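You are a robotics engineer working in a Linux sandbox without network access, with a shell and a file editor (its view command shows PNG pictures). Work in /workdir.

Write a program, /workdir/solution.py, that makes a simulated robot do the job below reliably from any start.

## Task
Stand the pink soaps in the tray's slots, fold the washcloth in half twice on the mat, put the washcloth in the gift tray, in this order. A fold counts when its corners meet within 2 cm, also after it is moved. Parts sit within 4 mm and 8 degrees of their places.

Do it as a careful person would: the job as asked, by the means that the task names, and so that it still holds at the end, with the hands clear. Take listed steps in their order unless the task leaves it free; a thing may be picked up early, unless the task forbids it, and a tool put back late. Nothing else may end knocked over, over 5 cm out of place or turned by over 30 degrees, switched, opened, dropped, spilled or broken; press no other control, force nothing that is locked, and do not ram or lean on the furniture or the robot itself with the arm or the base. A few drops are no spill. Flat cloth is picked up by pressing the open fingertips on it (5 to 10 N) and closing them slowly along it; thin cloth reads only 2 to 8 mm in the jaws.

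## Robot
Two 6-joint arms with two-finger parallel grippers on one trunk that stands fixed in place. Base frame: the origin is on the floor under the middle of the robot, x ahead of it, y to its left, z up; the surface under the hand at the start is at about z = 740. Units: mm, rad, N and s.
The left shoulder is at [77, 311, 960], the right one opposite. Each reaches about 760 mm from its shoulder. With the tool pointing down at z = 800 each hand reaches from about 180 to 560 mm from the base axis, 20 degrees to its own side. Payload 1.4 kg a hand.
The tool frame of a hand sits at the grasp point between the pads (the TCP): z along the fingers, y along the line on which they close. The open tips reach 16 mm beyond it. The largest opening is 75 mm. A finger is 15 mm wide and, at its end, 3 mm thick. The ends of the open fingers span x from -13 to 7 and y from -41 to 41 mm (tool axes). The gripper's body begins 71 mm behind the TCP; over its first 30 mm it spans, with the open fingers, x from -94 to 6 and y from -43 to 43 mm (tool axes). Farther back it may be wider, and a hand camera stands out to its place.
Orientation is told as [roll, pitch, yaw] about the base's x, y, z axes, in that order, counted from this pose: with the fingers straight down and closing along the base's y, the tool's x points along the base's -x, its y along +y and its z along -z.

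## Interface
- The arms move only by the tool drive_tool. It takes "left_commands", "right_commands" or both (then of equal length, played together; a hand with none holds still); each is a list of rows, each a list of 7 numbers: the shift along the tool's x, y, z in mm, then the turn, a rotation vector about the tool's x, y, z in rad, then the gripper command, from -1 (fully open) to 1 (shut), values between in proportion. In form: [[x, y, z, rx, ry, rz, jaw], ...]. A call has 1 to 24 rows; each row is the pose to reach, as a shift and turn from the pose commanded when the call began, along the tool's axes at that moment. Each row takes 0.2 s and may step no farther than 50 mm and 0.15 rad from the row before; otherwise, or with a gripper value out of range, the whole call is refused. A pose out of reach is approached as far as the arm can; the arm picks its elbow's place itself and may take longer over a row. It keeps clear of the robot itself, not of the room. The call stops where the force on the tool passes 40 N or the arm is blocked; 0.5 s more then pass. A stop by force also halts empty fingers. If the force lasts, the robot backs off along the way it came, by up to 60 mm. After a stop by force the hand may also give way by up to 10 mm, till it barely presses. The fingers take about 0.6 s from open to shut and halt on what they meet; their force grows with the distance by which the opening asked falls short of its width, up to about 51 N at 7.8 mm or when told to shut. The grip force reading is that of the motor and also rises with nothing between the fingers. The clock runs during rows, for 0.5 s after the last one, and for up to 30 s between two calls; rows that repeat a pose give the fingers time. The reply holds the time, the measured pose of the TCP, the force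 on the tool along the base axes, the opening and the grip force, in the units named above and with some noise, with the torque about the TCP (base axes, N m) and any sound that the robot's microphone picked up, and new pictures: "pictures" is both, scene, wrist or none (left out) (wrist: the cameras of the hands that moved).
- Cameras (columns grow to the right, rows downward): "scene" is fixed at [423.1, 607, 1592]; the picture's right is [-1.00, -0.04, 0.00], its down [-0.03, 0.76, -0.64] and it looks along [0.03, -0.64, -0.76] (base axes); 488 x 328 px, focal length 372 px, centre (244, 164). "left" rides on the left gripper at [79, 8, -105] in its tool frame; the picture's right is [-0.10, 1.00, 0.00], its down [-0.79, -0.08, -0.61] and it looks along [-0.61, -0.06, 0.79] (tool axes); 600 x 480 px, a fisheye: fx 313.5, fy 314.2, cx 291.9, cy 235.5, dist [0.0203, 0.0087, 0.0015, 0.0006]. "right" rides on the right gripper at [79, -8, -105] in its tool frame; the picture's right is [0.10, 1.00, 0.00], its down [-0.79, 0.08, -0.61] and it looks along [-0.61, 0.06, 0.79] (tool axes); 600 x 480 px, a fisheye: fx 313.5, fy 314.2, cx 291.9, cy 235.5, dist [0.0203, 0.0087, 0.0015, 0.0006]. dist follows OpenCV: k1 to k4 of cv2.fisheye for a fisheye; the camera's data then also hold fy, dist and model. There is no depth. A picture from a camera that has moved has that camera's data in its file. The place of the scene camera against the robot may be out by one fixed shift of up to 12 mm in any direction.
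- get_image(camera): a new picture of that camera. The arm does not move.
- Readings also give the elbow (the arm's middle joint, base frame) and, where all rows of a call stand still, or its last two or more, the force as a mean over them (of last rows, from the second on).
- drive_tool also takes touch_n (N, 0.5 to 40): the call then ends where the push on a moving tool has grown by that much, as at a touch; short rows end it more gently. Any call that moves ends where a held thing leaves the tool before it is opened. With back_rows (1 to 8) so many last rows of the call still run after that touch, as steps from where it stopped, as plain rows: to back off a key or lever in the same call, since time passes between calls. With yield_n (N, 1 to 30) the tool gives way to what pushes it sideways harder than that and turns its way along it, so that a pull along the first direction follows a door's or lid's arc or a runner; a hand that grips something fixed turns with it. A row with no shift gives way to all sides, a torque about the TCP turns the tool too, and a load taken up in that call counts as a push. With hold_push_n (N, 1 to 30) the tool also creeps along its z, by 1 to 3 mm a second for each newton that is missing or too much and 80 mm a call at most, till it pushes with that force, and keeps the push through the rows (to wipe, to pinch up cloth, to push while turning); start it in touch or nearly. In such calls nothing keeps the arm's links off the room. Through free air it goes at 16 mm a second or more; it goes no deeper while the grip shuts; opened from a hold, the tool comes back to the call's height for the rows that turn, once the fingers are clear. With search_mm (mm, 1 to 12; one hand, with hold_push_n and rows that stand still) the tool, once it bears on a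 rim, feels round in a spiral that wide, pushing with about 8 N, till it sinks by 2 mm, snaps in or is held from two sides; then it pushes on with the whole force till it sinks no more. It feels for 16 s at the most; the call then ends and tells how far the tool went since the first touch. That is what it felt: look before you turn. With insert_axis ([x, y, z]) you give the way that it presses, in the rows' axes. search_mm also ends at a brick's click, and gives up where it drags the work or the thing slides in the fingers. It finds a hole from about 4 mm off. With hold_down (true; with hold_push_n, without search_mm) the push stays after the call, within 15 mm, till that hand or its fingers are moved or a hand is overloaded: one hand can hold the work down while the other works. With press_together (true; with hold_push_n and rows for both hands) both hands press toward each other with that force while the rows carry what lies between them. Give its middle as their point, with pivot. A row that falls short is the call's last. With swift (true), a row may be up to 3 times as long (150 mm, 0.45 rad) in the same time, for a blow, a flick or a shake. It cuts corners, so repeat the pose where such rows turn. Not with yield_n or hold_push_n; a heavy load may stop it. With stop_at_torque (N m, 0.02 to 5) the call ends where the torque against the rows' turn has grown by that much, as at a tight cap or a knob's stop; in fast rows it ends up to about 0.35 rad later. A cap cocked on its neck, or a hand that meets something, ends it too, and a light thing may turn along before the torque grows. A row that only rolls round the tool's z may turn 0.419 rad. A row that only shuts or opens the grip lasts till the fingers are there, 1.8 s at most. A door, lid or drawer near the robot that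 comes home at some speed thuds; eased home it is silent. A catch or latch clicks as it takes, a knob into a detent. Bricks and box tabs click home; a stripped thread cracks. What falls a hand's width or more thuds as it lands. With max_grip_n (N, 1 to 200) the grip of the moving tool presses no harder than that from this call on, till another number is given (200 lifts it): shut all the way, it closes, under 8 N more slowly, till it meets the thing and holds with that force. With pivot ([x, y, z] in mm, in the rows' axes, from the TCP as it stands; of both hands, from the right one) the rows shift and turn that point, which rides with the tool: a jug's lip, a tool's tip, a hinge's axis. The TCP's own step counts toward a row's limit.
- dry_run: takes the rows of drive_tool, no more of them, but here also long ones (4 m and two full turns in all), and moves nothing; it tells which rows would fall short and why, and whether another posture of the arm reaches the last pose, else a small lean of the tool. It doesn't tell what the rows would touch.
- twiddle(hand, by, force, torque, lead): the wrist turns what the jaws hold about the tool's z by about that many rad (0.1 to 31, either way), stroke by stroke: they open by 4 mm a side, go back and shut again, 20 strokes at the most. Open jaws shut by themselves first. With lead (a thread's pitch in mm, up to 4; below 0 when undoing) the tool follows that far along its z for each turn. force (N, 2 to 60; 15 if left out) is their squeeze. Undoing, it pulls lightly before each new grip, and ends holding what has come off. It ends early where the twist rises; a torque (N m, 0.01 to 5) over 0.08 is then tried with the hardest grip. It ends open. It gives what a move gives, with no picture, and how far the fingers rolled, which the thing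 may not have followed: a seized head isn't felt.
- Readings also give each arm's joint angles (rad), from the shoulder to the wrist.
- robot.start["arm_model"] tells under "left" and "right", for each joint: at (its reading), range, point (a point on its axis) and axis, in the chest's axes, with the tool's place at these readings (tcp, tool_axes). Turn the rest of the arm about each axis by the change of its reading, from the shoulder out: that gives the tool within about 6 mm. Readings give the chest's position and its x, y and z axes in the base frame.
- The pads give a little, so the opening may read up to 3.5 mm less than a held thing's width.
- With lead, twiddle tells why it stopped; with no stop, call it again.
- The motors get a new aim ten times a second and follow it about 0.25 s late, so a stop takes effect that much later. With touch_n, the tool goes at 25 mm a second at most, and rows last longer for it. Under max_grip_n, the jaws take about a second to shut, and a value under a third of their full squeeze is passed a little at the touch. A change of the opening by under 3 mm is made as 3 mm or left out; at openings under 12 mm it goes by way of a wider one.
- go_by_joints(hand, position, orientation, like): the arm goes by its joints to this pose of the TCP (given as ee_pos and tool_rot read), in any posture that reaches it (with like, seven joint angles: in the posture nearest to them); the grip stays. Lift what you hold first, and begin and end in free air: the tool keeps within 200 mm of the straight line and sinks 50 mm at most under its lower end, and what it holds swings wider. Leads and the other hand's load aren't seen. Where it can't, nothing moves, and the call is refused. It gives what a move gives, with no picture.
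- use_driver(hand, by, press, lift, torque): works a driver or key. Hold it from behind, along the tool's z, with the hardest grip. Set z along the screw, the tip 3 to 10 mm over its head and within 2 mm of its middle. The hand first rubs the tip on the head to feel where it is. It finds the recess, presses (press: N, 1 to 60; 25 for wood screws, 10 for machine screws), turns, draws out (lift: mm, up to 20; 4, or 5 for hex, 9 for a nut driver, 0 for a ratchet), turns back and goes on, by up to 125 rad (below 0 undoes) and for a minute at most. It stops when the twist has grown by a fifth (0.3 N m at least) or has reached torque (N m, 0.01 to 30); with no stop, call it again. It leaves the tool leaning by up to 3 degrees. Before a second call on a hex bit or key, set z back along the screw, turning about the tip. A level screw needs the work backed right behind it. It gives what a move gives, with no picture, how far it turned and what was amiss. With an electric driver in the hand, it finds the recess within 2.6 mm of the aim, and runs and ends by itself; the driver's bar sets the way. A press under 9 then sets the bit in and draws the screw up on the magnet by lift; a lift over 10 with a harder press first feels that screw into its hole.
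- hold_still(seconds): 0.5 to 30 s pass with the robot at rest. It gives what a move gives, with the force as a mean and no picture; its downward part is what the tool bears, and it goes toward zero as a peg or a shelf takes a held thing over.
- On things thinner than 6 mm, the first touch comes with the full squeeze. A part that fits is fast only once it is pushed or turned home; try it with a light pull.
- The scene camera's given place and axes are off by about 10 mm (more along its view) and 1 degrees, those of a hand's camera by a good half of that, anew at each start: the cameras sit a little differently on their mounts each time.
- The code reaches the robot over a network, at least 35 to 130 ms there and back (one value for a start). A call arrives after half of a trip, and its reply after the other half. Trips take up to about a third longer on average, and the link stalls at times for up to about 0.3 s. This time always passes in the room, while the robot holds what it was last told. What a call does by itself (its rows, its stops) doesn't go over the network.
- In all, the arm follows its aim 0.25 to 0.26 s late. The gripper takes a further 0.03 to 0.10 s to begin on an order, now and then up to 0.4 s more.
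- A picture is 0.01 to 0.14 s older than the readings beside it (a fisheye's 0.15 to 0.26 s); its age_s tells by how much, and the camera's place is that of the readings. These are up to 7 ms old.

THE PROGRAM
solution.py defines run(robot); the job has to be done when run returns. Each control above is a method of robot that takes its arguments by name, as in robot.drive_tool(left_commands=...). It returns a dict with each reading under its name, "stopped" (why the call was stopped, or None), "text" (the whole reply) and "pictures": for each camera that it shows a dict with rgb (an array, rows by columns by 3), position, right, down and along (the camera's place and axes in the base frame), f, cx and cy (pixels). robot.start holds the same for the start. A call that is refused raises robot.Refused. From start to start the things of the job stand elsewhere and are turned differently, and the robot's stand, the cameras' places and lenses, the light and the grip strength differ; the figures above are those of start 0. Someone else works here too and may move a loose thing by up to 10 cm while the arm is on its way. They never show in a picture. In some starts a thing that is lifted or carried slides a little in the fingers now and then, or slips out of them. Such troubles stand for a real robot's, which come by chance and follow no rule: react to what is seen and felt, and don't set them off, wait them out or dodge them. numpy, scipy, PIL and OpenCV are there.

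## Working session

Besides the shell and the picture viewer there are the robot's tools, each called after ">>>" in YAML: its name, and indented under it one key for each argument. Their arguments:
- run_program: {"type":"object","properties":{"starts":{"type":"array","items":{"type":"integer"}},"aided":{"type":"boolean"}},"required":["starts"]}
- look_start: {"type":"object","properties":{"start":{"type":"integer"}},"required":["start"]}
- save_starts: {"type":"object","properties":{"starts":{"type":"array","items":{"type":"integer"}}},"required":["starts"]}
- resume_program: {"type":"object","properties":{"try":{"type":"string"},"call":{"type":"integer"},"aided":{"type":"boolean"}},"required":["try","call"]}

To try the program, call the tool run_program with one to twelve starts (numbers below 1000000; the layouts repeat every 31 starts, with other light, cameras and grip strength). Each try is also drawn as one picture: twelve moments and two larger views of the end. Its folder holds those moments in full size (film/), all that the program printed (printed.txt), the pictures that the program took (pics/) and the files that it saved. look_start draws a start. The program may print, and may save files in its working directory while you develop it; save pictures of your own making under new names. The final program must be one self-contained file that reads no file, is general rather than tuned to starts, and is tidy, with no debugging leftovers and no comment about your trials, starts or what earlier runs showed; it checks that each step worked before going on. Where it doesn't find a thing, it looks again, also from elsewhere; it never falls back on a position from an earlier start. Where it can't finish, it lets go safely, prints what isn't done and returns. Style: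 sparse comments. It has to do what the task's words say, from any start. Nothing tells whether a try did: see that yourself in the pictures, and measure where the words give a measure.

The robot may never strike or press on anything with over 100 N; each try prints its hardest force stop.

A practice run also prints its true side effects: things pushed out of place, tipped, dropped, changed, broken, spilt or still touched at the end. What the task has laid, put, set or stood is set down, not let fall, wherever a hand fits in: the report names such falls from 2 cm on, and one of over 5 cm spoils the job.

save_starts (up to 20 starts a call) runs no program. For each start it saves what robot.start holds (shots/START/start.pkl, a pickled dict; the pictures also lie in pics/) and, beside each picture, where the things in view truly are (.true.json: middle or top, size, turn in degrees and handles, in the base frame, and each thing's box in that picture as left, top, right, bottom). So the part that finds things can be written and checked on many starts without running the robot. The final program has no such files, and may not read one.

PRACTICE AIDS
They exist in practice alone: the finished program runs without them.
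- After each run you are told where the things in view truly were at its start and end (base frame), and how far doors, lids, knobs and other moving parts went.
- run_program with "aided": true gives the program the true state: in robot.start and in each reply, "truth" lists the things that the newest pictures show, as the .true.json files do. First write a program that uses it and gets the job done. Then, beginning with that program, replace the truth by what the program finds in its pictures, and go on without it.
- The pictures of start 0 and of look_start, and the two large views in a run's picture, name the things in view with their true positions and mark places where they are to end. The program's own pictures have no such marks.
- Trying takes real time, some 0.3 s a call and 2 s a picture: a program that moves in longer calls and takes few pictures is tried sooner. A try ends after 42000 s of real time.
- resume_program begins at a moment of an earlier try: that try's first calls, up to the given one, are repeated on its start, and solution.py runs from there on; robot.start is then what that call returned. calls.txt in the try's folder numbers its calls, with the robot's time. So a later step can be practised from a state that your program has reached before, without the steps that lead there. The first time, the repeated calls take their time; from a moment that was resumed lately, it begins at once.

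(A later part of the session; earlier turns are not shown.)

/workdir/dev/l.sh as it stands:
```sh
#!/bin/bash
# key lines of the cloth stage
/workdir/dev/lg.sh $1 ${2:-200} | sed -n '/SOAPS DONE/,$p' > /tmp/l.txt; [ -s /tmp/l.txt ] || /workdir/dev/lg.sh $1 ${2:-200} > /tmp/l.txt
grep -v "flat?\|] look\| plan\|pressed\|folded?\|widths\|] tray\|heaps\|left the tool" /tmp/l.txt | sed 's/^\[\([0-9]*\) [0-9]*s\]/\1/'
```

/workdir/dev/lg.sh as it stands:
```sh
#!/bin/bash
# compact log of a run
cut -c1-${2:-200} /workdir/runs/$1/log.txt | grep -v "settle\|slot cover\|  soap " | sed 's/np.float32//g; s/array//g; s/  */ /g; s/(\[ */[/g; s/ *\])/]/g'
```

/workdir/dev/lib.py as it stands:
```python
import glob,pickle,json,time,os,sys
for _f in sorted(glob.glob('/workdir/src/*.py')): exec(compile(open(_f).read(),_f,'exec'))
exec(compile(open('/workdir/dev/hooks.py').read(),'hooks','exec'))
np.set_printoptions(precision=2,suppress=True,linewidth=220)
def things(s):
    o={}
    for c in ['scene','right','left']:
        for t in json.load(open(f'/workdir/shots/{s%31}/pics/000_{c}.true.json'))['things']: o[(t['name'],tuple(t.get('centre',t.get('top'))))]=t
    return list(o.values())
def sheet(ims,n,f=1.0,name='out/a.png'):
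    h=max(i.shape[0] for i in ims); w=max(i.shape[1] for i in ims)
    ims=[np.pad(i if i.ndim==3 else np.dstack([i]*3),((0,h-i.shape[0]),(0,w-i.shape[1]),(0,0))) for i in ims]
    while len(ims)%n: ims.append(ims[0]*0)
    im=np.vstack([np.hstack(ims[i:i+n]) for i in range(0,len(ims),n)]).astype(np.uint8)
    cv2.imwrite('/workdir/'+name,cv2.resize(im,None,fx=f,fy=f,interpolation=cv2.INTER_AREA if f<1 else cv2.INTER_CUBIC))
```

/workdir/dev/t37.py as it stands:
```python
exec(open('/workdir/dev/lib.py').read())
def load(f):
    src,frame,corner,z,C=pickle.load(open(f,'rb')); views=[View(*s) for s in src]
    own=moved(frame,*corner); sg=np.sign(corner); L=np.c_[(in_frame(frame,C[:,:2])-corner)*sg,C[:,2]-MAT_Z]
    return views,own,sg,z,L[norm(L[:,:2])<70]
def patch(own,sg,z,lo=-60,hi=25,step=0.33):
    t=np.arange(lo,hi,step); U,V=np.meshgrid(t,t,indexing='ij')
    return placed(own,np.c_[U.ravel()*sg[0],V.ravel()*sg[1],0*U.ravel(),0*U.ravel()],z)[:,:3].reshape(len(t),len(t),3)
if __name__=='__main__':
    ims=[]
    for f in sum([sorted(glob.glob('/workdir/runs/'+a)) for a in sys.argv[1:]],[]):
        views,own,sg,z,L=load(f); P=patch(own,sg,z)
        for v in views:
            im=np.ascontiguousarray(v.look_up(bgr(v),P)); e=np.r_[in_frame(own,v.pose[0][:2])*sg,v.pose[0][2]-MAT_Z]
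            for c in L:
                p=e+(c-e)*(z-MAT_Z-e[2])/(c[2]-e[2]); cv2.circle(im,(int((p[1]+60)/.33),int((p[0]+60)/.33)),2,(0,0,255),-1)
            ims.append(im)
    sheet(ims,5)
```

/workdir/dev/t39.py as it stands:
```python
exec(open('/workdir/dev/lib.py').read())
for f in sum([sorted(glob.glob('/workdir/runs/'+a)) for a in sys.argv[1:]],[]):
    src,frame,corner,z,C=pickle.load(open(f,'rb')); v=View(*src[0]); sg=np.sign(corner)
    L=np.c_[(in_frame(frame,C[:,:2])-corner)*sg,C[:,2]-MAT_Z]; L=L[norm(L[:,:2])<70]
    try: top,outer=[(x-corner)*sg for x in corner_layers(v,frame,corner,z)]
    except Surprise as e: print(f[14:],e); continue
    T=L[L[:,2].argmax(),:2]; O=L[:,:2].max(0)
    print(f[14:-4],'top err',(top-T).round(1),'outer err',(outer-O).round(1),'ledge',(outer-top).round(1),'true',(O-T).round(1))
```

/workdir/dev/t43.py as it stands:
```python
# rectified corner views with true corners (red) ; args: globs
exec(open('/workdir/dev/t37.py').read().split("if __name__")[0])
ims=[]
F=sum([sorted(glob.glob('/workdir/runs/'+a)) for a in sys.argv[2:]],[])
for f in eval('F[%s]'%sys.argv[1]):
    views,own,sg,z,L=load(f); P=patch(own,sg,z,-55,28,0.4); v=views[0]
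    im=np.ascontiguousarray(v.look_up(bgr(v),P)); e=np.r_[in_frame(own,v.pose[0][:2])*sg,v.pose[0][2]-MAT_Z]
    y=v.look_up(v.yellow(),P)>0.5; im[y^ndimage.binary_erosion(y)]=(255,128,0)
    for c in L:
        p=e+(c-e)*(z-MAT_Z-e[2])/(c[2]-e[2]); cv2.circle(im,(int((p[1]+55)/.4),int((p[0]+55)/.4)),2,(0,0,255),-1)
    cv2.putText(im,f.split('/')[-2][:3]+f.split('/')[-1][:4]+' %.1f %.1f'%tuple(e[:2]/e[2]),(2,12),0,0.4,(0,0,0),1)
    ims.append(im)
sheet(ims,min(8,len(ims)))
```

View /workdir/out/a.png

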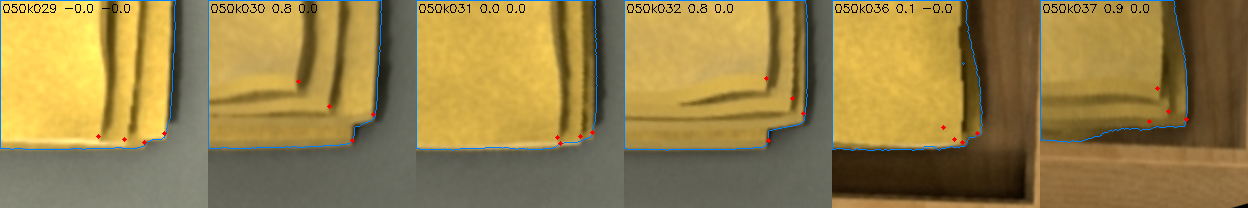

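>>> run_program:
  starts: [1,3,5,29]
  aided: true

```text
start 1: the program ran to its end; ended at 2892 s after 1529 calls; force stops 0; side effects: none; picture: runs/051_start1/film.png
truly, at the start (base frame, mm): gift tray middle [568.0, -210.0, 756.0], turned 105.0 degrees; guest soap middle [261.0, 250.0, 767.0], turned -158.0 degrees; guest soap middle [550.0, 205.0, 767.0], turned 149.0 degrees; guest soap middle [629.0, 141.0, 767.0], turned -44.0 degrees; guest soap middle [397.0, 220.0, 767.0], turned -118.0 degrees; washcloth middle [341.0, 23.0, 760.0], its own corners [[354.0, 25.0, 745.0], [429.0, -59.0, 745.0], [221.0, 30.0, 745.0], [346.0, 162.0, 746.0]], 40% lying open; mat top [388.0, 10.0, 742.0], turned -90.0 degrees; gift tray top [577.0, -243.0, 746.0], turned 105.0 degrees; brown mailer right front ear middle [270.0, 483.0, 741.0], turned to -0.0 degrees (shut 90.0, open 0.0); brown mailer right outer wall middle [347.0, 474.0, 741.0], turned to -0.0 degrees (shut 90.0, open 0.0); brown mailer right wall top middle [347.0, 443.0, 741.0], turned to -0.0 degrees (shut 90.0, open 0.0); brown mailer right inner wall middle [347.0, 413.0, 741.0], turned to -0.0 degrees (shut 90.0, open 0.0); brown mailer front wall middle [269.0, 590.0, 741.0], turned to 0.0 degrees (shut 90.0, open 0.0); brown mailer middle [347.0, 590.0, 741.0], turned -90.0 degrees; banded soap bar middle [348.0, 320.0, 755.0], turned -4.0 degrees; brown mailer right back ear middle [425.0, 483.0, 741.0], turned to 0.0 degrees (shut 90.0, open 0.0)
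truly, at the end (base frame, mm): gift tray middle [572.0, -210.0, 757.0], turned 109.0 degrees; guest soap middle [612.0, -97.0, 774.0], turned 109.0 degrees; guest soap middle [518.0, -130.0, 774.0], turned 108.0 degrees; guest soap middle [471.0, -145.0, 774.0], turned -71.0 degrees; guest soap middle [565.0, -114.0, 774.0], turned 109.0 degrees; washcloth middle [375.0, 63.0, 747.0], its own corners [[471.0, 223.0, 752.0], [211.0, 160.0, 743.0], [345.0, -80.0, 745.0], [528.0, -41.0, 752.0]], 90% lying open; mat top [388.0, 10.0, 742.0], turned -90.0 degrees; gift tray top [583.0, -243.0, 747.0], turned 109.0 degrees; banded soap bar middle [348.0, 320.0, 755.0], turned -4.0 degrees; brown mailer right back ear middle [425.0, 483.0, 741.0], turned to 0.0 degrees (shut 90.0, open 0.0); brown mailer right outer wall middle [347.0, 474.0, 741.0], turned to -0.0 degrees (shut 90.0, open 0.0); brown mailer right lid wing middle [504.0, 493.0, 741.0], turned to 0.0 degrees (shut 90.0, open 0.0); brown mailer right front ear middle [270.0, 483.0, 741.0], turned to -0.0 degrees (shut 90.0, open 0.0); brown mailer back wall middle [426.0, 590.0, 741.0], turned to -0.0 degrees (shut 90.0, open 0.0); brown mailer lid middle [504.0, 590.0, 741.0], turned to -0.0 degrees (shut 90.0, open 0.0); brown mailer middle [347.0, 590.0, 741.0], turned -90.0 degrees
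truly, parts that move: brown mailer right front ear turns from 90 (shut) to 0 (open) degrees: -0 at the start, -0 to -0 on the way, -0 at the end; brown mailer right outer wall turns from 90 (shut) to 0 (open) degrees: -0 at the start, -0 to -0 on the way, -0 at the end; brown mailer right wall top turns from 90 (shut) to 0 (open) degrees: -0 at the start, -0 to -0 on the way, -0 at the end; brown mailer right inner wall turns from 90 (shut) to 0 (open) degrees: -0 at the start, -0 to -0 on the way, -0 at the end; brown mailer front wall turns from 90 (shut) to 0 (open) degrees: 0 at the start, 0 to 0 on the way, 0 at the end; brown mailer right back ear turns from 90 (shut) to 0 (open) degrees: 0 at the start, 0 to 0 on the way, 0 at the end; brown mailer right lid wing turns from 90 (shut) to 0 (open) degrees: 0 at the start, 0 to 0 on the way, 0 at the end; brown mailer back wall turns from 90 (shut) to 0 (open) degrees: -0 at the start, -0 to -0 on the way, -0 at the end
Not done: the washcloth could not be folded neatly

start 3: the program ran to its end; ended at 605 s after 337 calls; force stops 0; side effects: washcloth is still touched; picture: runs/051_start3/film.png
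truly, at the start (base frame, mm): gift tray middle [546.0, -293.0, 756.0], turned 122.0 degrees; guest soap middle [399.0, 190.0, 767.0], turned -114.0 degrees; guest soap middle [522.0, 168.0, 767.0], turned 6.0 degrees; guest soap middle [677.0, 191.0, 767.0], turned -10.0 degrees; guest soap middle [602.0, 160.0, 767.0], turned 48.0 degrees; washcloth middle [441.0, -27.0, 760.0], its own corners [[454.0, -25.0, 745.0], [529.0, -109.0, 745.0], [321.0, -20.0, 745.0], [446.0, 112.0, 746.0]], 40% lying open; mat top [488.0, -40.0, 742.0], turned -90.0 degrees; gift tray top [564.0, -321.0, 746.0], turned 122.0 degrees; brown mailer right front ear middle [369.0, 433.0, 741.0], turned to -0.0 degrees (shut 90.0, open 0.0); brown mailer front wall middle [368.0, 540.0, 741.0], turned to 0.0 degrees (shut 90.0, open 0.0); brown mailer right outer wall middle [447.0, 424.0, 741.0], turned to -0.0 degrees (shut 90.0, open 0.0); brown mailer right wall top middle [447.0, 393.0, 741.0], turned to -0.0 degrees (shut 90.0, open 0.0); brown mailer middle [447.0, 540.0, 741.0], turned -90.0 degrees; brown mailer right inner wall middle [447.0, 363.0, 741.0], turned to -0.0 degrees (shut 90.0, open 0.0); brown mailer left front ear middle [369.0, 647.0, 741.0], turned to -0.0 degrees (shut 90.0, open 0.0); banded soap bar middle [448.0, 270.0, 755.0], turned -4.0 degrees
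truly, at the end (base frame, mm): gift tray middle [546.0, -293.0, 756.0], turned 122.0 degrees; guest soap middle [559.0, -173.0, 774.0], turned 122.0 degrees; guest soap middle [517.0, -200.0, 774.0], turned 122.0 degrees; guest soap middle [475.0, -227.0, 774.0], turned -58.0 degrees; guest soap middle [432.0, -253.0, 774.0], turned -58.0 degrees; washcloth middle [439.0, 46.0, 748.0], its own corners [[355.0, 171.0, 743.0], [382.0, -103.0, 751.0], [384.0, -84.0, 745.0], [399.0, 191.0, 743.0]], 52% lying open; mat top [488.0, -40.0, 742.0], turned -90.0 degrees; gift tray top [564.0, -321.0, 746.0], turned 122.0 degrees; banded soap bar middle [448.0, 270.0, 755.0], turned -4.0 degrees; brown mailer right inner wall middle [447.0, 363.0, 741.0], turned to -0.0 degrees (shut 90.0, open 0.0); brown mailer right wall top middle [447.0, 393.0, 741.0], turned to -0.0 degrees (shut 90.0, open 0.0)
truly, parts that move: brown mailer right front ear turns from 90 (shut) to 0 (open) degrees: -0 at the start, -0 to -0 on the way, -0 at the end; brown mailer front wall turns from 90 (shut) to 0 (open) degrees: 0 at the start, 0 to 0 on the way, 0 at the end; brown mailer right outer wall turns from 90 (shut) to 0 (open) degrees: -0 at the start, -0 to -0 on the way, -0 at the end; brown mailer right wall top turns from 90 (shut) to 0 (open) degrees: -0 at the start, -0 to -0 on the way, -0 at the end; brown mailer right inner wall turns from 90 (shut) to 0 (open) degrees: -0 at the start, -0 to -0 on the way, -0 at the end; brown mailer left front ear turns from 90 (shut) to 0 (open) degrees: -0 at the start, -0 to -0 on the way, -0 at the end; brown mailer right back ear turns from 90 (shut) to 0 (open) degrees: 0 at the start, 0 to 0 on the way, 0 at the end; brown mailer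 right lid wing turns from 90 (shut) to 0 (open) degrees: 0 at the start, 0 to 0 on the way, 0 at the end
Not done: a place is out of the left arm's reach

start 5: the program ran to its end; ended at 671 s after 366 calls; force stops 0; side effects: washcloth is still touched; picture: runs/051_start5/film.png
truly, at the start (base frame, mm): gift tray middle [495.0, -287.0, 756.0], turned -80.0 degrees; guest soap middle [343.0, 256.0, 767.0], turned -88.0 degrees; guest soap middle [411.0, 240.0, 767.0], turned -92.0 degrees; guest soap middle [487.0, 257.0, 767.0], turned -4.0 degrees; guest soap middle [579.0, 298.0, 767.0], turned -169.0 degrees; washcloth middle [422.0, 40.0, 760.0], its own corners [[472.0, 52.0, 745.0], [494.0, -48.0, 745.0], [294.0, 36.0, 742.0], [412.0, 183.0, 746.0]], 41% lying open; mat top [488.0, 10.0, 742.0], turned -90.0 degrees; gift tray top [489.0, -254.0, 746.0], turned -80.0 degrees; brown mailer right front ear middle [370.0, 483.0, 741.0], turned to -0.0 degrees (shut 90.0, open 0.0); brown mailer front wall middle [369.0, 590.0, 741.0], turned to 0.0 degrees (shut 90.0, open 0.0); brown mailer right outer wall middle [447.0, 474.0, 741.0], turned to -0.0 degrees (shut 90.0, open 0.0); brown mailer right wall top middle [447.0, 443.0, 741.0], turned to -0.0 degrees (shut 90.0, open 0.0); brown mailer right inner wall middle [447.0, 413.0, 741.0], turned to -0.0 degrees (shut 90.0, open 0.0); brown mailer middle [447.0, 590.0, 741.0], turned -90.0 degrees; banded soap bar middle [448.0, 320.0, 755.0], turned -4.0 degrees; brown mailer left front ear middle [370.0, 697.0, 741.0], turned to -0.0 degrees (shut 90.0, open 0.0)
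truly, at the end (base frame, mm): gift tray middle [495.0, -287.0, 756.0], turned -80.0 degrees; guest soap middle [583.0, -367.0, 772.0], turned 100.0 degrees; guest soap middle [485.0, -384.0, 772.0], turned 100.0 degrees; guest soap middle [535.0, -375.0, 772.0], turned 99.0 degrees; guest soap middle [436.0, -392.0, 772.0], turned 99.0 degrees; washcloth middle [416.0, 6.0, 750.0], its own corners [[343.0, 145.0, 745.0], [411.0, -124.0, 747.0], [394.0, -161.0, 745.0], [316.0, 92.0, 745.0]], 52% lying open; mat top [488.0, 10.0, 742.0], turned -90.0 degrees; gift tray top [489.0, -254.0, 746.0], turned -80.0 degrees; banded soap bar middle [448.0, 320.0, 755.0], turned -4.0 degrees
truly, parts that move: brown mailer right front ear turns from 90 (shut) to 0 (open) degrees: -0 at the start, -0 to -0 on the way, -0 at the end; brown mailer front wall turns from 90 (shut) to 0 (open) degrees: 0 at the start, 0 to 0 on the way, 0 at the end; brown mailer right outer wall turns from 90 (shut) to 0 (open) degrees: -0 at the start, -0 to -0 on the way, -0 at the end; brown mailer right wall top turns from 90 (shut) to 0 (open) degrees: -0 at the start, -0 to -0 on the way, -0 at the end; brown mailer right inner wall turns from 90 (shut) to 0 (open) degrees: -0 at the start, -0 to -0 on the way, -0 at the end; brown mailer left front ear turns from 90 (shut) to 0 (open) degrees: -0 at the start, -0 to -0 on the way, -0 at the end; brown mailer right back ear turns from 90 (shut) to 0 (open) degrees: 0 at the start, 0 to 0 on the way, 0 at the end; brown mailer right lid wing turns from 90 (shut) to 0 (open) degrees: 0 at the start, 0 to 0 on the way, 0 at the end
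Not done: a place is out of the left arm's reach

start 29: the program ran to its end; ended at 2269 s after 1239 calls; force stops 0; side effects: none; picture: runs/051_start29/film.png
truly, at the start (base frame, mm): gift tray middle [432.0, -308.0, 755.0], turned -83.0 degrees; guest soap middle [366.0, 247.0, 767.0], turned -25.0 degrees; guest soap middle [476.0, 246.0, 767.0], turned -93.0 degrees; guest soap middle [563.0, 222.0, 767.0], turned 89.0 degrees; guest soap middle [741.0, 106.0, 767.0], turned -39.0 degrees; washcloth middle [407.0, 7.0, 761.0], its own corners [[420.0, 1.0, 745.0], [508.0, -66.0, 745.0], [276.0, -38.0, 736.0], [383.0, 137.0, 746.0]], 40% lying open; mat top [488.0, 10.0, 742.0], turned -90.0 degrees; gift tray top [428.0, -274.0, 745.0], turned -83.0 degrees; brown mailer right front ear middle [370.0, 483.0, 741.0], turned to -0.0 degrees (shut 90.0, open 0.0); brown mailer front wall middle [369.0, 590.0, 741.0], turned to 0.0 degrees (shut 90.0, open 0.0); brown mailer right wall top middle [447.0, 443.0, 741.0], turned to -0.0 degrees (shut 90.0, open 0.0); brown mailer right outer wall middle [447.0, 474.0, 741.0], turned to -0.0 degrees (shut 90.0, open 0.0); brown mailer right inner wall middle [447.0, 413.0, 741.0], turned to -0.0 degrees (shut 90.0, open 0.0); banded soap bar middle [448.0, 320.0, 755.0], turned -4.0 degrees; brown mailer middle [447.0, 590.0, 741.0], turned -90.0 degrees; brown mailer left front ear middle [370.0, 697.0, 741.0], turned to -0.0 degrees (shut 90.0, open 0.0)
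truly, at the end (base frame, mm): gift tray middle [432.0, -310.0, 755.0], turned -82.0 degrees; guest soap middle [469.0, -400.0, 772.0], turned 98.0 degrees; guest soap middle [518.0, -392.0, 772.0], turned 98.0 degrees; guest soap middle [419.0, -408.0, 772.0], turned -82.0 degrees; guest soap middle [370.0, -414.0, 772.0], turned -82.0 degrees; washcloth middle [417.0, -61.0, 755.0], its own corners [[388.0, -137.0, 746.0], [411.0, -121.0, 745.0], [378.0, -126.0, 766.0], [347.0, -154.0, 753.0]], 30% lying open; mat top [488.0, 10.0, 742.0], turned -90.0 degrees; gift tray top [427.0, -277.0, 745.0], turned -82.0 degrees; banded soap bar middle [448.0, 320.0, 755.0], turned -4.0 degrees
truly, parts that move: brown mailer right front ear turns from 90 (shut) to 0 (open) degrees: -0 at the start, -0 to -0 on the way, -0 at the end; brown mailer front wall turns from 90 (shut) to 0 (open) degrees: 0 at the start, 0 to 0 on the way, 0 at the end; brown mailer right wall top turns from 90 (shut) to 0 (open) degrees: -0 at the start, -0 to -0 on the way, -0 at the end; brown mailer right outer wall turns from 90 (shut) to 0 (open) degrees: -0 at the start, -0 to -0 on the way, -0 at the end; brown mailer right inner wall turns from 90 (shut) to 0 (open) degrees: -0 at the start, -0 to -0 on the way, -0 at the end; brown mailer left front ear turns from 90 (shut) to 0 (open) degrees: -0 at the start, -0 to -0 on the way, -0 at the end; brown mailer right back ear turns from 90 (shut) to 0 (open) degrees: 0 at the start, 0 to 0 on the way, 0 at the end; brown mailer right lid wing turns from 90 (shut) to 0 (open) degrees: 0 at the start, 0 to 0 on the way, 0 at the end
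Not done: the washcloth could not be folded neatly
```

```bash
cd /workdir; dev/l.sh 051_start3 170 | grep -v " led " ; echo; dev/l.sh 051_start5 170 | grep -v " led "
```

```text
237 SOAPS DONE
245 SPREAD [[425.45, 84.92], [336.34, -31.23]]
253 shut (3.3, [0.62, 0.41]) (7.0, [3.85, 3.64]) C (451,-27,3) (526,-111,3) (339,-13,9) (428,86,6) span 220
269 FLAT C (-143,127,6) (-137,-147,9) (135,-128,9) (113,143,11) span 383
277 FOLD 1 1.00 C (-135,130,6) (-135,-144,9) (138,-131,9) (122,141,11) span 383
296 shut (5.9, [-0.21, -1.61]) (3.7, [-1.74, -1.93]) C (-129,131,1) (-125,-145,9) (122,-132,8) (103,140,11) span 365
312 HALF [432.5 44.28 -0. 1. ] C (-78,133,1) (-59,-144,8) (-51,-130,3) (-36,145,1) span 290
319 seen [-78.4 133.5] [-79.1 135.2] [-78.6 133.5] [-37.6 145. ] true (-78,133,1) (-36,145,1)
326 seen [ -60.6 -144.6] [ -56.1 -141.2] [ -61.1 -144. ] [ -60.9 -144.2] true (-51,-130,3) (-59,-144,8)
337 stroked [-20. -92.] [ 10. -12.] short [-1.1 1.01] z 7.05 [-6.3 5.9 5.2] C (-81,125,1) (-53,-149,9) (-51,-130,3) (-37,145,1) span 294
337 TROUBLE a place is out of the left arm's reach

191 SOAPS DONE
200 SPREAD [[395.3 , 156.38], [472.45, -25.85]]
208 shut (5.0, [-3.81, 3.59]) (7.0, [1.51, -1.54]) C (477,54,3) (489,-37,3) (290,39,0) (399,160,9) span 217
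222 SPREAD [[579.53, 164.64], [413.34, 28.49]]
230 shut (2.8, [-3.56, -0.45]) (4.2, [-6.42, -2.07]) C (-33,-44,4) (133,-127,3) (-58,-24,13) (112,118,30) span 245
245 SPREAD [[383.66, 170.57], [347.32, -65.6]]
257 shut (3.0, [5.74, -1.39]) (5.0, [-0.97, -0.94]) C (-81,105,17) (-122,-116,14) (133,-139,3) (141,133,2) span 363
273 FLAT C (115,141,3) (123,-127,7) (-133,-144,3) (-128,129,6) span 378
281 FOLD 1 1.00 C (104,143,3) (117,-125,7) (-138,-146,3) (-139,127,6) span 378
300 shut (4.0, [0.34, 0.44]) (6.5, [-0.34, 0.08]) C (94,146,3) (103,-129,5) (-139,-147,3) (-139,127,6) span 374
315 HALF [407.48 19.62 0.26 1. ] C (-29,148,3) (-39,-128,3) (-78,-144,3) (-47,129,3) span 296
322 seen [-68.8 132.3] [-60.4 128.5] [-69.6 133.2] [-31.4 149.8] true (-29,148,3) (-47,129,3)
329 seen [ -78.4 -145.8] [ -76.1 -145.2] [ -78.9 -144.8] [ -78.4 -146. ] true (-39,-128,3) (-78,-144,3)
340 stroked [-20. -92.] [ 6. -17.] short [-1.71 11.48] z 8.48 [ 5.7 -8.5 1.4] C (-30,147,3) (-39,-130,5) (-67,-158,3) (-61,116,3) span 307
348 seen [-69.4 112.7] [-58.1 112.2] [-69.9 112.5] [-30.1 147.2] true (-30,147,3) (-61,116,3)
355 seen [ -66.8 -158.6] [ -66.9 -156.8] [ -67.1 -157.8] [ -65.9 -158.5] true (-68,-157,3) (-39,-130,4)
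366 stroked [-20. -92.] [ 3. -15.] short [-6.69 12.32] z 7.12 [ 3.3 -3.5 5. ] C (-32,142,3) (-37,-135,5) (-63,-166,3) (-72,98,3) span 310
366 TROUBLE a place is out of the left arm's reach
```

```bash
cd /workdir; dev/l.sh 051_start1 150 | grep -v " led \| seen \| shut " | cut -c1-150 | awk '{print}' | head -90
```

```text
547 SOAPS DONE
555 SPREAD [[332.05, 133.68], [247.27, 24.67]]
560 ! ["right hand out of reach, approached as far as the arm can: row 7 (row 7: the arm would meet the robot's body; short by 4.0 mm and 0.
561 ! ["right hand out of reach, approached as far as the arm can: row 1 (row 1: the arm would meet the robot's body; short by 4.0 mm and 0.
562 ! ["right hand out of reach, approached as far as the arm can: row 1 (row 1: the arm would meet the robot's body; short by 12.0 mm and 0
566 SURPRISE the fingers missed the washcloth
576 SPREAD [[321.66, 116.93], [247.14, 25.84]]
581 ! ["right hand out of reach, approached as far as the arm can: row 7 (row 7: the arm would meet the robot's body; short by 3.0 mm and 0.
582 ! ["right hand out of reach, approached as far as the arm can: row 1 (row 1: the arm would meet the robot's body; short by 3.0 mm and 0.
583 ! ["right hand out of reach, approached as far as the arm can: row 1 (row 1: the arm would meet the robot's body; short by 10.0 mm and 0
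587 SURPRISE the fingers missed the washcloth
597 SPREAD [[316.96, 120.04], [240.68, 21.93]]
605 ! ["right hand out of reach, approached as far as the arm can: row 2 (row 2: the arm would meet the robot's body; short by 7.0 mm and 0.
623 FLAT C (-144,132,5) (-138,-139,4) (125,-138,3) (123,127,1) span 381
631 FOLD 1 1.00 C (-137,141,5) (-149,-129,4) (114,-146,3) (129,119,1) span 381
657 HALF [357. 18.54 5.98 1. ] C (-84,138,5) (-82,-139,3) (-44,-142,5) (-51,131,5) span 283
682 stroked [-20. -92.] [ 14. -14.] short [ 2.61 -2.92] z 6.78 [-4. 8.3 3.2] C (-83,130,5) (-74,-144,4) (-43,-143,5) (-51,130,8) span 276
706 stroked [-20. -92.] [ 11. -15.] short [ 2.09 -1.01] z 6.42 [-4.7 9.1 5.4] C (-86,119,5) (-67,-154,3) (-42,-145,4) (-50,129,8) span 283
730 stroked [-20. -92.] [ 7. -16.] short [-0.48 2.64] z 6.34 [-5.5 11.3 5.2] C (-86,110,6) (-61,-163,3) (-41,-145,3) (-51,130,8) span 293
753 stroked [-20. -92.] [ 10. -14.] short [ 1.02 -0.08] z 6.71 [-3.7 6.4 3.7] C (-91,97,6) (-52,-174,3) (-41,-145,3) (-51,130,8) span 303
764 SURPRISE a corner of the washcloth can't be made out
772 HALF [359.98 -5.24 6.02 1. ] C (-97,123,6) (-66,-151,3) (-56,-121,3) (-55,154,8) span 305
797 stroked [-20. -92.] [ 20. -12.] short [-0.28 -1.14] z 7.14 [-4.3 8.5 5.2] C (-101,110,6) (-50,-159,3) (-46,-129,3) (-57,148,8) span 307
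801 SURPRISE a corner of the washcloth can't be made out
812 HALF [355.44 -1.46 6.11 1. ] C (-86,116,6) (-56,-158,3) (-51,-127,3) (-39,149,8) span 308
836 stroked [-20. -92.] [ 14. -22.] short [-1.39 -0.25] z 6.96 [-4.7 10.2 5.6] C (-93,90,6) (-39,-178,1) (-44,-139,3) (-45,136,8) span 314
847 SURPRISE a corner of the washcloth can't be made out
854 UNFOLD
876 SPREAD [[457.13, 72.42], [335.66, -50.97]]
899 SPREAD [[359.16, 177.04], [367.05, -45.8]]
928 FLAT C (134,-129,20) (-135,-137,3) (-136,137,1) (132,129,18) span 379
936 FOLD 1 1.00 C (121,-134,20) (-148,-130,3) (-137,144,1) (131,124,18) span 379
972 HALF [358.17 24.19 5.97 1. ] C (-54,-145,3) (-66,-143,6) (-70,133,4) (-55,128,3) span 279
996 stroked [-20. -92.] [ 8. -11.] short [ 2.92 -2.58] z 6.34 [-3.3 7.1 5.3] C (-54,-145,3) (-65,-144,6) (-71,131,4) (-55,128,3) span 276
1021 stroked [-20. -92.] [ 36. -13.] short [-0.47 -2.24] z 7.15 [-5.2 7.8 4.6] C (-41,-150,3) (-40,-151,9) (-75,115,4) (-57,122,3) span 274
1046 stroked [-20. -92.] [ 9. -8.] short [ 2.91 -3.25] z 6.31 [-3.2 7.2 4.5] C (-40,-151,3) (-40,-152,9) (-76,112,4) (-57,122,3) span 275
1061 FOLD 2 [367.61 -9.31 6.15 1. ] -18.69 C (-81,-110,3) (-74,-119,8) (-70,154,4) (-48,162,3) span 282
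1083 QUARTER [360.56 -37.75 6.11 1. ] C (-74,-84,3) (-67,-93,9) (-54,-65,48) (-105,66,9) span 163
1089 spread 40.0
1099 stroked [-20. -26.] [ -5. -37.] short [ 1.96 -0.38] z 15.00 [-4.2 7.5 2.2] C (-74,-84,3) (-66,-100,9) (-54,-99,29) (-107,32,12) span 14
1104 SURPRISE a corner of the washcloth can't be made out
1111 UNFOLD
1134 SPREAD [[376.05, 130.32], [308.1 , -40.42]]
1158 SPREAD [[445.51, 222.3], [417.85, 103.32]]
1181 SPREAD [[465.88, 239.72], [375.81, 110.52]]
1204 SPREAD [[306.88, 220.43], [267.3 , -2.21]]
1211 ! ["right hand out of reach, approached as far as the arm can: row 2 (row 2: the arm would meet the robot's body; short by 8.0 mm and 0
1234 FLAT C (-138,138,3) (133,134,8) (137,-136,8) (-134,-133,7) span 388
1242 FOLD 1 1.00 C (-138,144,3) (133,128,8) (125,-141,8) (-146,-127,7) span 388
1277 HALF [355.5 16.78 5.98 1. ] C (-70,138,17) (-46,119,2) (-48,-143,3) (-67,-137,12) span 282
1303 stroked [-20. -92.] [ 19. -15.] short [-0.14 -0.83] z 6.98 [-5.1 9.4 5.6] C (-74,125,20) (-46,119,2) (-40,-151,3) (-56,-145,14) span 27
1328 stroked [-20. -92.] [ 16. -16.] short [ 0.26 -0.86] z 7.21 [-4.3 8.5 5.1] C (-79,111,19) (-52,116,3) (-37,-155,3) (-43,-158,14) span 27
1352 stroked [-20. 92.] [16. 34.] short [ 1.26 -1.32] z 6.94 [-3.6 2.4 2.4] C (-70,126,22) (-52,116,2) (-36,-156,3) (-50,-146,13) span 285
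1377 stroked [-20. -92.] [ 16. -12.] short [-1.62 0.66] z 7.14 [-2.4 5.4 3.8] C (-75,115,21) (-52,116,2) (-36,-156,3) (-38,-153,13) span 27
1402 stroked [-20. -92.] [21. -5.] short [ 1.11 -2.24] z 6.88 [-5.8 6.5 3.9] C (-79,107,11) (-61,115,3) (-31,-158,4) (-25,-153,13) span 274
1416 UNFOLD
1426 SURPRISE the fingers missed the washcloth
1435 SPREAD [[432.73, 100.44], [393.16, -117.35]]
1461 SPREAD [[366.74, 176.68], [423.88, -40.39]]
1484 SPREAD [[320.84, 95.89], [435.21, -50.62]]
1509 SPREAD [[310.95, 75.95], [445.2 , -61.97]]
1521 ! ['left hand out of reach, approached as far as the arm can: row 7 (row 7: the arm would meet the other arm; short by 5.0 mm and 0.0 r
1523 ! ['left hand out of reach, approached as far as the arm can: row 1 (row 1: the arm would meet the other arm; short by 9.0 mm and 0.017
1523 JAMMED 3.10 2.60
1529 TROUBLE the washcloth could not be folded neatly
```

```bash
cd /workdir; dev/l.sh 051_start29 150 | grep -v " led \| seen \| shut " | cut -c1-150 | head -80
```

```text
220 SOAPS DONE
228 SPREAD [[370.62, 107.03], [471.62, -51.84]]
251 SPREAD [[563.13, 134.6], [409.23, 4.19]]
276 FLAT C (-106,107,3) (-136,-153,4) (107,-123,3) (97,136,3) span 371
284 SPREAD [[419.72, 159.63], [377.12, -67.41]]
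309 FLAT C (122,147,1) (135,-125,6) (-138,-142,3) (-137,133,5) span 389
317 SPREAD [[428.58, 170.29], [392.8, -56.5]]
341 FLAT C (-136,139,5) (-137,-139,3) (138,-137,3) (131,129,22) span 389
350 FOLD 1 1.00 C (-136,139,5) (-139,-139,3) (136,-138,3) (130,128,22) span 389
386 HALF [411.01 20.21 0.23 1. ] C (-65,139,10) (-68,-139,8) (-60,-141,3) (-55,132,3) span 279
409 stroked [-20. -92.] [ 13. -17.] short [2.05 1.25] z 6.19 [-6.1 -0.5 1.9] C (-67,134,11) (-64,-144,9) (-60,-141,3) (-55,132,3) span 278
432 stroked [-20. -92.] [ 7. -17.] short [1.07 0.59] z 6.21 [-4.9 -0.9 2. ] C (-73,122,9) (-61,-154,8) (-60,-141,3) (-55,132,3) span 286
456 stroked [-20. -92.] [ 6. -6.] short [0.97 1.22] z 6.54 [-9.2 -1.8 2.9] C (-75,118,9) (-62,-155,7) (-60,-141,3) (-55,132,3) span 287
481 stroked [-20. 92.] [ 8. -4.] short [ 0.97 -1.64] z 6.99 [-6. 1.8 4.7] C (-71,117,12) (-62,-155,7) (-60,-141,3) (-55,133,3) span 288
503 stroked [-20. -92.] [ 4. -7.] short [0.47 0.99] z 6.19 [-5.7 -0.5 2.2] C (-75,115,10) (-62,-155,7) (-60,-141,3) (-55,133,3) span 288
519 FOLD 2 [419.6 -2.7 0.26 1. ] -22.98 C (-73,142,9) (-68,-128,7) (-67,-114,3) (-53,159,3) span 288
540 QUARTER [429.71 -62.58 0.23 1. ] C (-71,-4,46) (-62,-70,7) (-60,-55,3) (-45,23,28) span 94
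546 spread 33.6
555 stroked [-22. -7.] [ 5. -28.] short [1.14 4.51] z 15.50 [-3.6 -2.8 2.7] C (-59,-32,38) (-61,-70,9) (-60,-55,3) (-30,6,27) span 82
562 spread 28.6
562 UNFOLD
585 SPREAD [[515.86, 77.47], [481.14, -111.53]]
608 FLAT C (132,104,3) (-137,138,3) (-135,-136,3) (133,-124,16) span 377
617 FOLD 1 1.00 C (131,103,3) (-138,139,3) (-137,-135,3) (131,-125,16) span 377
642 HALF [405.9 15.24 0.25 1. ] C (-58,141,4) (-66,139,7) (-61,-140,7) (-55,-135,3) span 281
664 stroked [-20. -92.] [ 2. -16.] short [-0.23 0.59] z 7.06 [1.2 4.2 0.5] C (-58,140,7) (-70,130,6) (-60,-146,8) (-55,-136,3) span 286
688 stroked [-20. -92.] [ 13. -17.] short [1.42 1.82] z 6.50 [-5.1 -2.1 3.1] C (-58,140,9) (-73,121,4) (-55,-156,6) (-54,-137,3) span 296
712 stroked [-20. 92.] [9. 3.] short [-0.18 -1.07] z 7.49 [-6. 1.7 2.5] C (-57,140,10) (-69,121,7) (-55,-153,7) (-54,-137,3) span 292
736 stroked [-20. 92.] [11. -3.] short [ 2.32 -2.66] z 6.87 [-6.2 2. 4.4] C (-57,140,10) (-64,122,9) (-55,-152,7) (-54,-137,3) span 291
759 stroked [-20. -92.] [12. -8.] short [1.93 1.76] z 6.54 [-5.8 -3.2 3.4] C (-58,140,10) (-70,118,6) (-53,-153,7) (-54,-137,3) span 293
775 FOLD 2 [418.22 -3.06 0.29 1. ] -21.56 C (-59,163,10) (-71,142,6) (-65,-130,7) (-67,-114,3) span 293
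796 QUARTER [427.73 -53.05 0.27 1. ] C (-52,8,37) (-68,-11,39) (-60,-79,8) (-61,-64,3) span 87
802 spread 35.9
811 stroked [-22. -15.] [ 2. -31.] short [0.88 1.64] z 17.16 [-3.7 -1.6 3.5] C (-45,-11,37) (-57,-41,35) (-60,-80,8) (-61,-64,3) span 71
815 SURPRISE a corner of the washcloth can't be made out
823 QUARTER [434.9 -58.2 0.35 1. ] C (-66,-71,19) (-73,-75,11) (-70,-67,4) (-70,-52,3) span 23
826 SURPRISE a corner of the washcloth can't be made out
835 QUARTER [437.05 -58.84 0.36 1. ] C (-69,-69,19) (-76,-73,11) (-73,-65,4) (-73,-50,3) span 23
841 spread 22.4
841 UNFOLD
852 SURPRISE the fingers missed the washcloth
861 SPREAD [[461.4 , -0.65], [409.42, -122.42]]
885 SPREAD [[445.14, 72.65], [615.16, 19.93]]
908 SPREAD [[410.09, 141.36], [356.52, -90.58]]
931 SPREAD [[472.34, 131.66], [495.59, -96.77]]
955 SPREAD [[470.74, 108.81], [506.75, -86.88]]
979 SPREAD [[479.57, 108.42], [479.17, -54.82]]
1009 SPREAD [[630.83, 126.36], [476.74, 4.44]]
1033 FLAT C (-137,-127,3) (103,-118,18) (96,151,12) (-140,140,3) span 362
1041 FOLD 1 1.00 C (-136,-129,3) (104,-116,18) (93,152,12) (-143,138,3) span 362
1080 HALF [408.61 21.51 0.24 1. ] C (-51,-135,3) (-33,-125,3) (-34,140,3) (-84,140,1) span 276
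1103 stroked [-20. -92.] [ 19. -15.] short [0.74 2.13] z 5.88 [-5.2 -2.6 3.1] C (-51,-135,3) (-32,-137,3) (-35,139,3) (-92,123,3) span 276
1125 stroked [-20. -92.] [ 2. -12.] short [ 0.26 -1.27] z 7.08 [-3.4 1. 2.1] C (-51,-135,3) (-33,-138,3) (-35,139,3) (-93,119,3) span 277
1149 stroked [-20. -92.] [ 9. -12.] short [1.35 0.92] z 6.35 [-5. -1.3 3.5] C (-50,-136,3) (-33,-138,3) (-35,139,4) (-95,115,4) span 277
1165 FOLD 2 [405.42 -4.72 0.35 1. ] -24.07 C (-53,-106,3) (-37,-110,3) (-8,166,4) (-69,148,4) span 277
1187 QUARTER [439.56 -46.55 0.31 1. ] C (-69,-57,3) (-53,-62,3) (-35,15,31) (-82,-27,57) span 80
1193 spread 28.1
1202 stroked [-40. -13.] [ 10. -18.] short [2.18 0.8 ] z 15.28 [-5.8 -0.8 3. ] C (-69,-57,3) (-52,-62,3) (-32,2,16) (-71,-31,36) span 70
1209 spread 66.7
1218 stroked [-10. -32.] [-61. 4.] short [2.97 0.02] z 14.70 [-4.4 -3.1 3.4] C (-79,-67,4) (-54,-62,3) (-83,-61,28) (-119,-73,9) span 67
1222 SURPRISE a corner of the washcloth can't be made out
1229 UNFOLD
1239 SURPRISE the fingers missed the washcloth
1239 TROUBLE the washcloth could not be folded neatly
```

```bash
cd /workdir; python3 dev/t39.py '051_start1/k*corner.pkl' | head -12; python3 dev/t43.py :24 '051_start1/k*corner.pkl'
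```

```text
051_start1/k088_corner top err [1.3 2.4] outer err [1.3 1.8] ledge [ 0.  -0.7] true [0. 0.]
051_start1/k089_corner top err [-11.3   0.8] outer err [-11.3   0.3] ledge [ 0.  -0.5] true [0. 0.]
051_start1/k092_corner top err [ 0.4 -0.3] outer err [ 0.4 -0.3] ledge [0. 0.] true [0. 0.]
051_start1/k093_corner top err [-2.2 -0.9] outer err [-2.2 -0.9] ledge [0. 0.] true [0. 0.]
051_start1/k094_corner top err [26.7 -0.6] outer err [-10.8  -1.3] ledge [ 0.  -0.7] true [37.6  0. ]
051_start1/k095_corner top err [22.8 -2.2] outer err [-14.8  -2.6] ledge [ 0.  -0.4] true [37.6  0. ]
051_start1/k096_corner top err [33.7  0.3] outer err [0.2 0.3] ledge [0. 0.] true [33.5  0. ]
051_start1/k097_corner top err [30.4  0.8] outer err [-2.1  0.8] ledge [1. 0.] true [33.5  0. ]
051_start1/k098_corner top err [-6.8 -4.4] outer err [-6.8 -4.4] ledge [0. 0.] true [0. 0.]
051_start1/k099_corner top err [-12.4  -4.2] outer err [-12.6  -4.2] ledge [-0.2  0. ] true [0. 0.]
051_start1/k100_corner top err [ 36.5 -13.1] outer err [  1.4 -12.7] ledge [0.  0.3] true [35.  0.]
051_start1/k101_corner top err [ 30.6 -11.8] outer err [ -3.8 -11.7] ledge [0.7 0. ] true [35.  0.]
```

View /workdir/out/a.png

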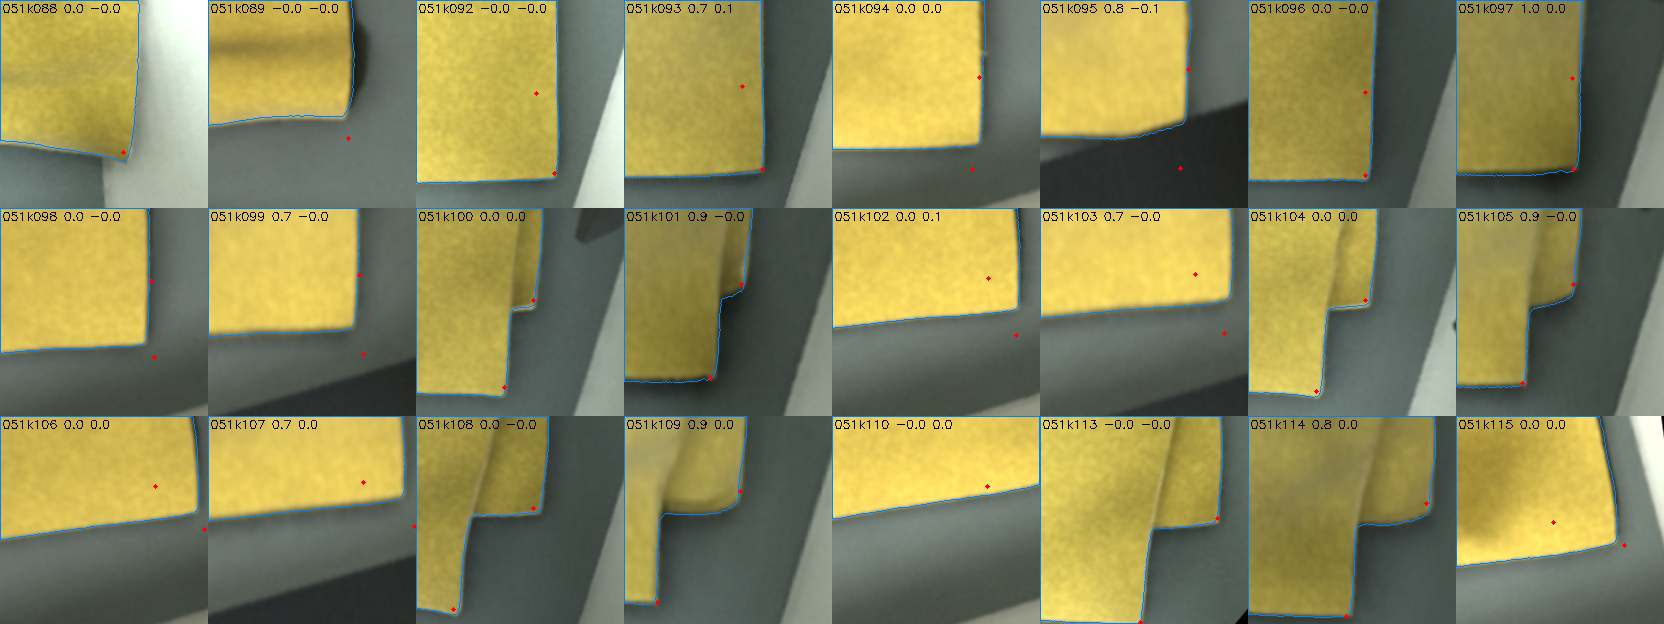

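```bash
cd /workdir; for s in 1 3 5 29; do grep "errors" runs/051_start$s/log.txt | tr -s ' ' | cut -c1-330; done; dev/lg.sh 051_start1 150 | sed -n '/errors/,/SOAPS DONE/p' | grep -v "errors" | grep "SURPRISE\|SITS\|slot \|entering\|tray\|!" | head -50
```

```text
[24 34s] left errors [-0.28 0.51 -2.7 ] [ 0.53 -0.66 0.01 -0.01 0.13 0.65 2.5 0.07 -0.74] [-0.7 5.16 10.89] [-0.06 0.53 0.45 -0.12] misfits [2.48 6.36 5.61 2.61 3.47 2.44 4.21 1.63 4.39] mat [375.82 11.06 742. ] -0.11
[43 69s] right errors [-4.85 -5.14 -0.83] [ 0.01 -0.07 -0.06 -0.04 -0.18 -0.09 -0.85 -1.66 -0.16] [-0.83 5.37 5.26] [0.58 0.23 0.08 0.03] misfits [ 2.5 6.33 5.6 2.62 3.46 2.46 4.22 1.64 4.36 18.78 34.8 1.23 14.28 54.97 3.95 1.34] mat [380.37 16.49 742. ] -0.02
[24 31s] left errors [ 0.89 -0.23 2.76] [ 0.47 0.27 -0. 0. -0.23 0.41 0.27 -0.16 -0.37] [-1.83 4.99 -9.32] [ 0.1 0.3 0.35 -0.16] misfits [2.29 6.99 2.2 1.08 5.35 4.5 7.5 2.11 3.83] mat [486.21 -41.73 742. ] -0.16
[44 66s] right errors [ 0.91 -0.97 0.04] [-0.34 -0.22 0.07 0.05 0.29 0.1 1.16 0.97 1.05] [3.17 4.93 0.55] [-0.2 -0.28 -0.37 -0.19] misfits [ 2.29 6.99 2.19 1.07 5.35 4.5 7.51 2.1 3.83 4.67 5.4 5.07 5.63 7.33 2.87 0.9 2.99 12.63] mat [484.78 -41.69 742. ] -0.29
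[24 31s] left errors [ 1.65 -0.37 -2.69] [ 0.15 -0.27 -0.02 0.01 0.43 -0.43 3.85 0.19 -3.55] [3.23 1.75 8.25] [ 0.03 0.35 0.22 -0.17] misfits [3.91 3.39 2.85 2.71 8.4 2.13 7.92 4.13 1.89] mat [478.42 11.61 742. ] 0.18
[43 65s] right errors [-6.09 -1.25 0.47] [-0.69 -0.52 0.12 0.08 0.23 0.18 -0.88 -0.35 3.85] [ -5.11 2.3 -22.78] [ 0.23 -0.23 0.22 -0.16] misfits [3.91 3.39 2.85 2.7 8.4 2.13 7.91 4.14 1.89 4.76 3.26 7.23 3.61 4.11 6.22 2.46 1.13 2.49] mat [484.08 13.47 742. ] 0.28
[25 35s] left errors [-3.01 -0.24 0.3 ] [ 0.13 0.19 -0.05 0.03 -0.09 0.04 0.48 -0.39 -2.35] [-2.65 7.57 -7.84] [ 0.21 0.47 0.53 -0.17] misfits [2.4 5.26 2.67 4.12 4.11 2.58 8.79 1.72 0.93] mat [481.82 9.11 742. ] -0.42
[44 70s] right errors [-0.58 0.4 -2.6 ] [-0.41 -0.25 -0.18 -0.13 0.34 -0.57 1.82 -1.03 -1.56] [-2.4 10.21 1.39] [-0.69 0.39 0.12 -0.12] misfits [2.4 5.26 2.68 4.11 4.12 2.58 8.79 1.72 0.93 2.82 2.42 3.17 0.63 2.89 1.48 4.57 1.59 2.98] mat [483.53 10.72 742. ] -0.13
[60 107s] tray [ 564.84 -213.73 737.11 104.95] 571 1033 []
[69 122s] PICK slot 0 0.94 right [253.15 256.89 767.37 21.71] 54.00 40.00
[72 136s] SURPRISE a soap is no longer where it was
[87 164s] tray [ 570.42 -202.24 739.94 103.72] 403 995 []
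[96 180s] PICK slot 0 0.94 right [253.27 257.02 766.73 23.56] 54.00 40.00
[99 194s] SURPRISE a soap is no longer where it was
[107 209s] tray [ 567.26 -208.04 737.6 104.47] 524 1007 []
[116 224s] PICK slot 0 0.94 right [252.97 257.18 767.41 22. ] 54.00 40.00
[119 236s] SURPRISE a soap is no longer where it was
[127 253s] tray [ 574.09 -210.35 742.17 106.15] 534 1117 []
[136 267s] PICK slot 0 0.94 right [252.86 257.06 766.75 21.6 ] 54.00 40.00
[139 282s] SURPRISE a soap is no longer where it was
[147 299s] tray [ 574.12 -209.08 740.78 104.45] 333 1059 []
[156 315s] PICK slot 0 0.94 right [253.01 257.52 767.89 22.23] 54.00 40.00
[159 327s] SURPRISE a soap is no longer where it was
[167 342s] tray [ 573.55 -208.85 741.89 104.19] 397 972 []
[176 356s] PICK slot 0 0.94 right [253.01 257.73 767.56 23.16] 54.00 40.00
[179 370s] SURPRISE a soap is no longer where it was
[188 390s] tray [ 569.93 -213.6 744.44 104.68] 460 1030 []
[197 405s] PICK slot 0 0.94 right [252.98 257.52 766.93 22.5 ] 54.00 40.00
[200 419s] SURPRISE a soap is no longer where it was
[208 433s] tray [ 567.03 -206.35 734.57 104.47] 507 981 []
[217 454s] PICK slot 0 0.94 right [254.19 256.73 767.66 22.58] 54.00 40.00
[220 467s] SURPRISE a soap is no longer where it was
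[228 481s] tray [ 567.35 -204.56 734.72 104.9 ] 536 1016 []
[238 505s] PICK slot 0 0.94 right [252.79 257.22 767.15 22.01] 54.00 40.00
[241 520s] SURPRISE a soap is no longer where it was
[249 538s] tray [ 574.9 -208.58 741.59 104.56] 508 961 []
[258 553s] PICK slot 0 0.94 right [252.64 256.21 766.63 21.06] 54.00 40.00
[261 564s] SURPRISE a soap is no longer where it was
[270 583s] tray [ 573.41 -209.87 741.18 105.23] 527 1080 []
[279 600s] PICK slot 0 0.94 right [253.03 257.26 767.14 22.48] 54.00 40.00
[283 616s] SURPRISE a soap is no longer where it was
[292 636s] tray [ 575.54 -209.68 742.87 105.15] 417 1027 []
[301 649s] PICK slot 0 0.94 right [252.04 256.67 766.36 22.21] 54.00 40.00
[311 678s] slot (0, 0) [ 6.75 -2.35 -0.34 -0.38 0.58 -0.89] 135 148
[315 685s] entering [-0.73 -1.48 13.95 0.06 0.04 -0.06] [ 0.3 -0.8 0. ]
[319 690s] PICK slot 1 2.75 left [389.14 227.32 767.25 61.73] 24.00 0.00
[334 718s] PICK slot 1 0.59 right [ 288.22 -101.57 769. 0.09] 54.00 25.00
[344 741s] slot (0, 0) [ 4.37 -0.34 -3.28 -0.03 1.01 -1.15] 140 150
[349 750s] entering [-1.22 1.79 24.19 0.67 0.24 -0.12] [0.2 0.9 4.6]
[352 753s] slot (0, 0) [-3.76 3.25 -6.55 0.46 0.55 0.08] 87 151
[357 762s] entering [-1.6 0.91 26.79 0.61 -0.07 0.04] [-0.1 0.3 7.2]
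[360 765s] slot (2.5, 0) [ 7.93 3.22 -7.24 0.39 1.07 -0.34] 156 168
[363 771s] entering [-2.53 3.27 16.25 0.65 0.29 0.04] [-1. 0.3 0.7]
[367 775s] PICK slot 2 1.07 left [542.56 213.07 767.9 -30.32] 24.00 50.00
[377 797s] ! ['stopped in row 5 (left hand): the held thing left the tool; the commanded pose is now the measured one']
[378 799s] SURPRISE a soap slipped out of the fingers
[387 818s] tray [ 572.92 -211.06 741.49 104.52] 268 746 [0, 1]
[397 836s] PICK slot 2 1.07 left [547.99 203.27 768.65 -31.33] 24.00 50.00
```

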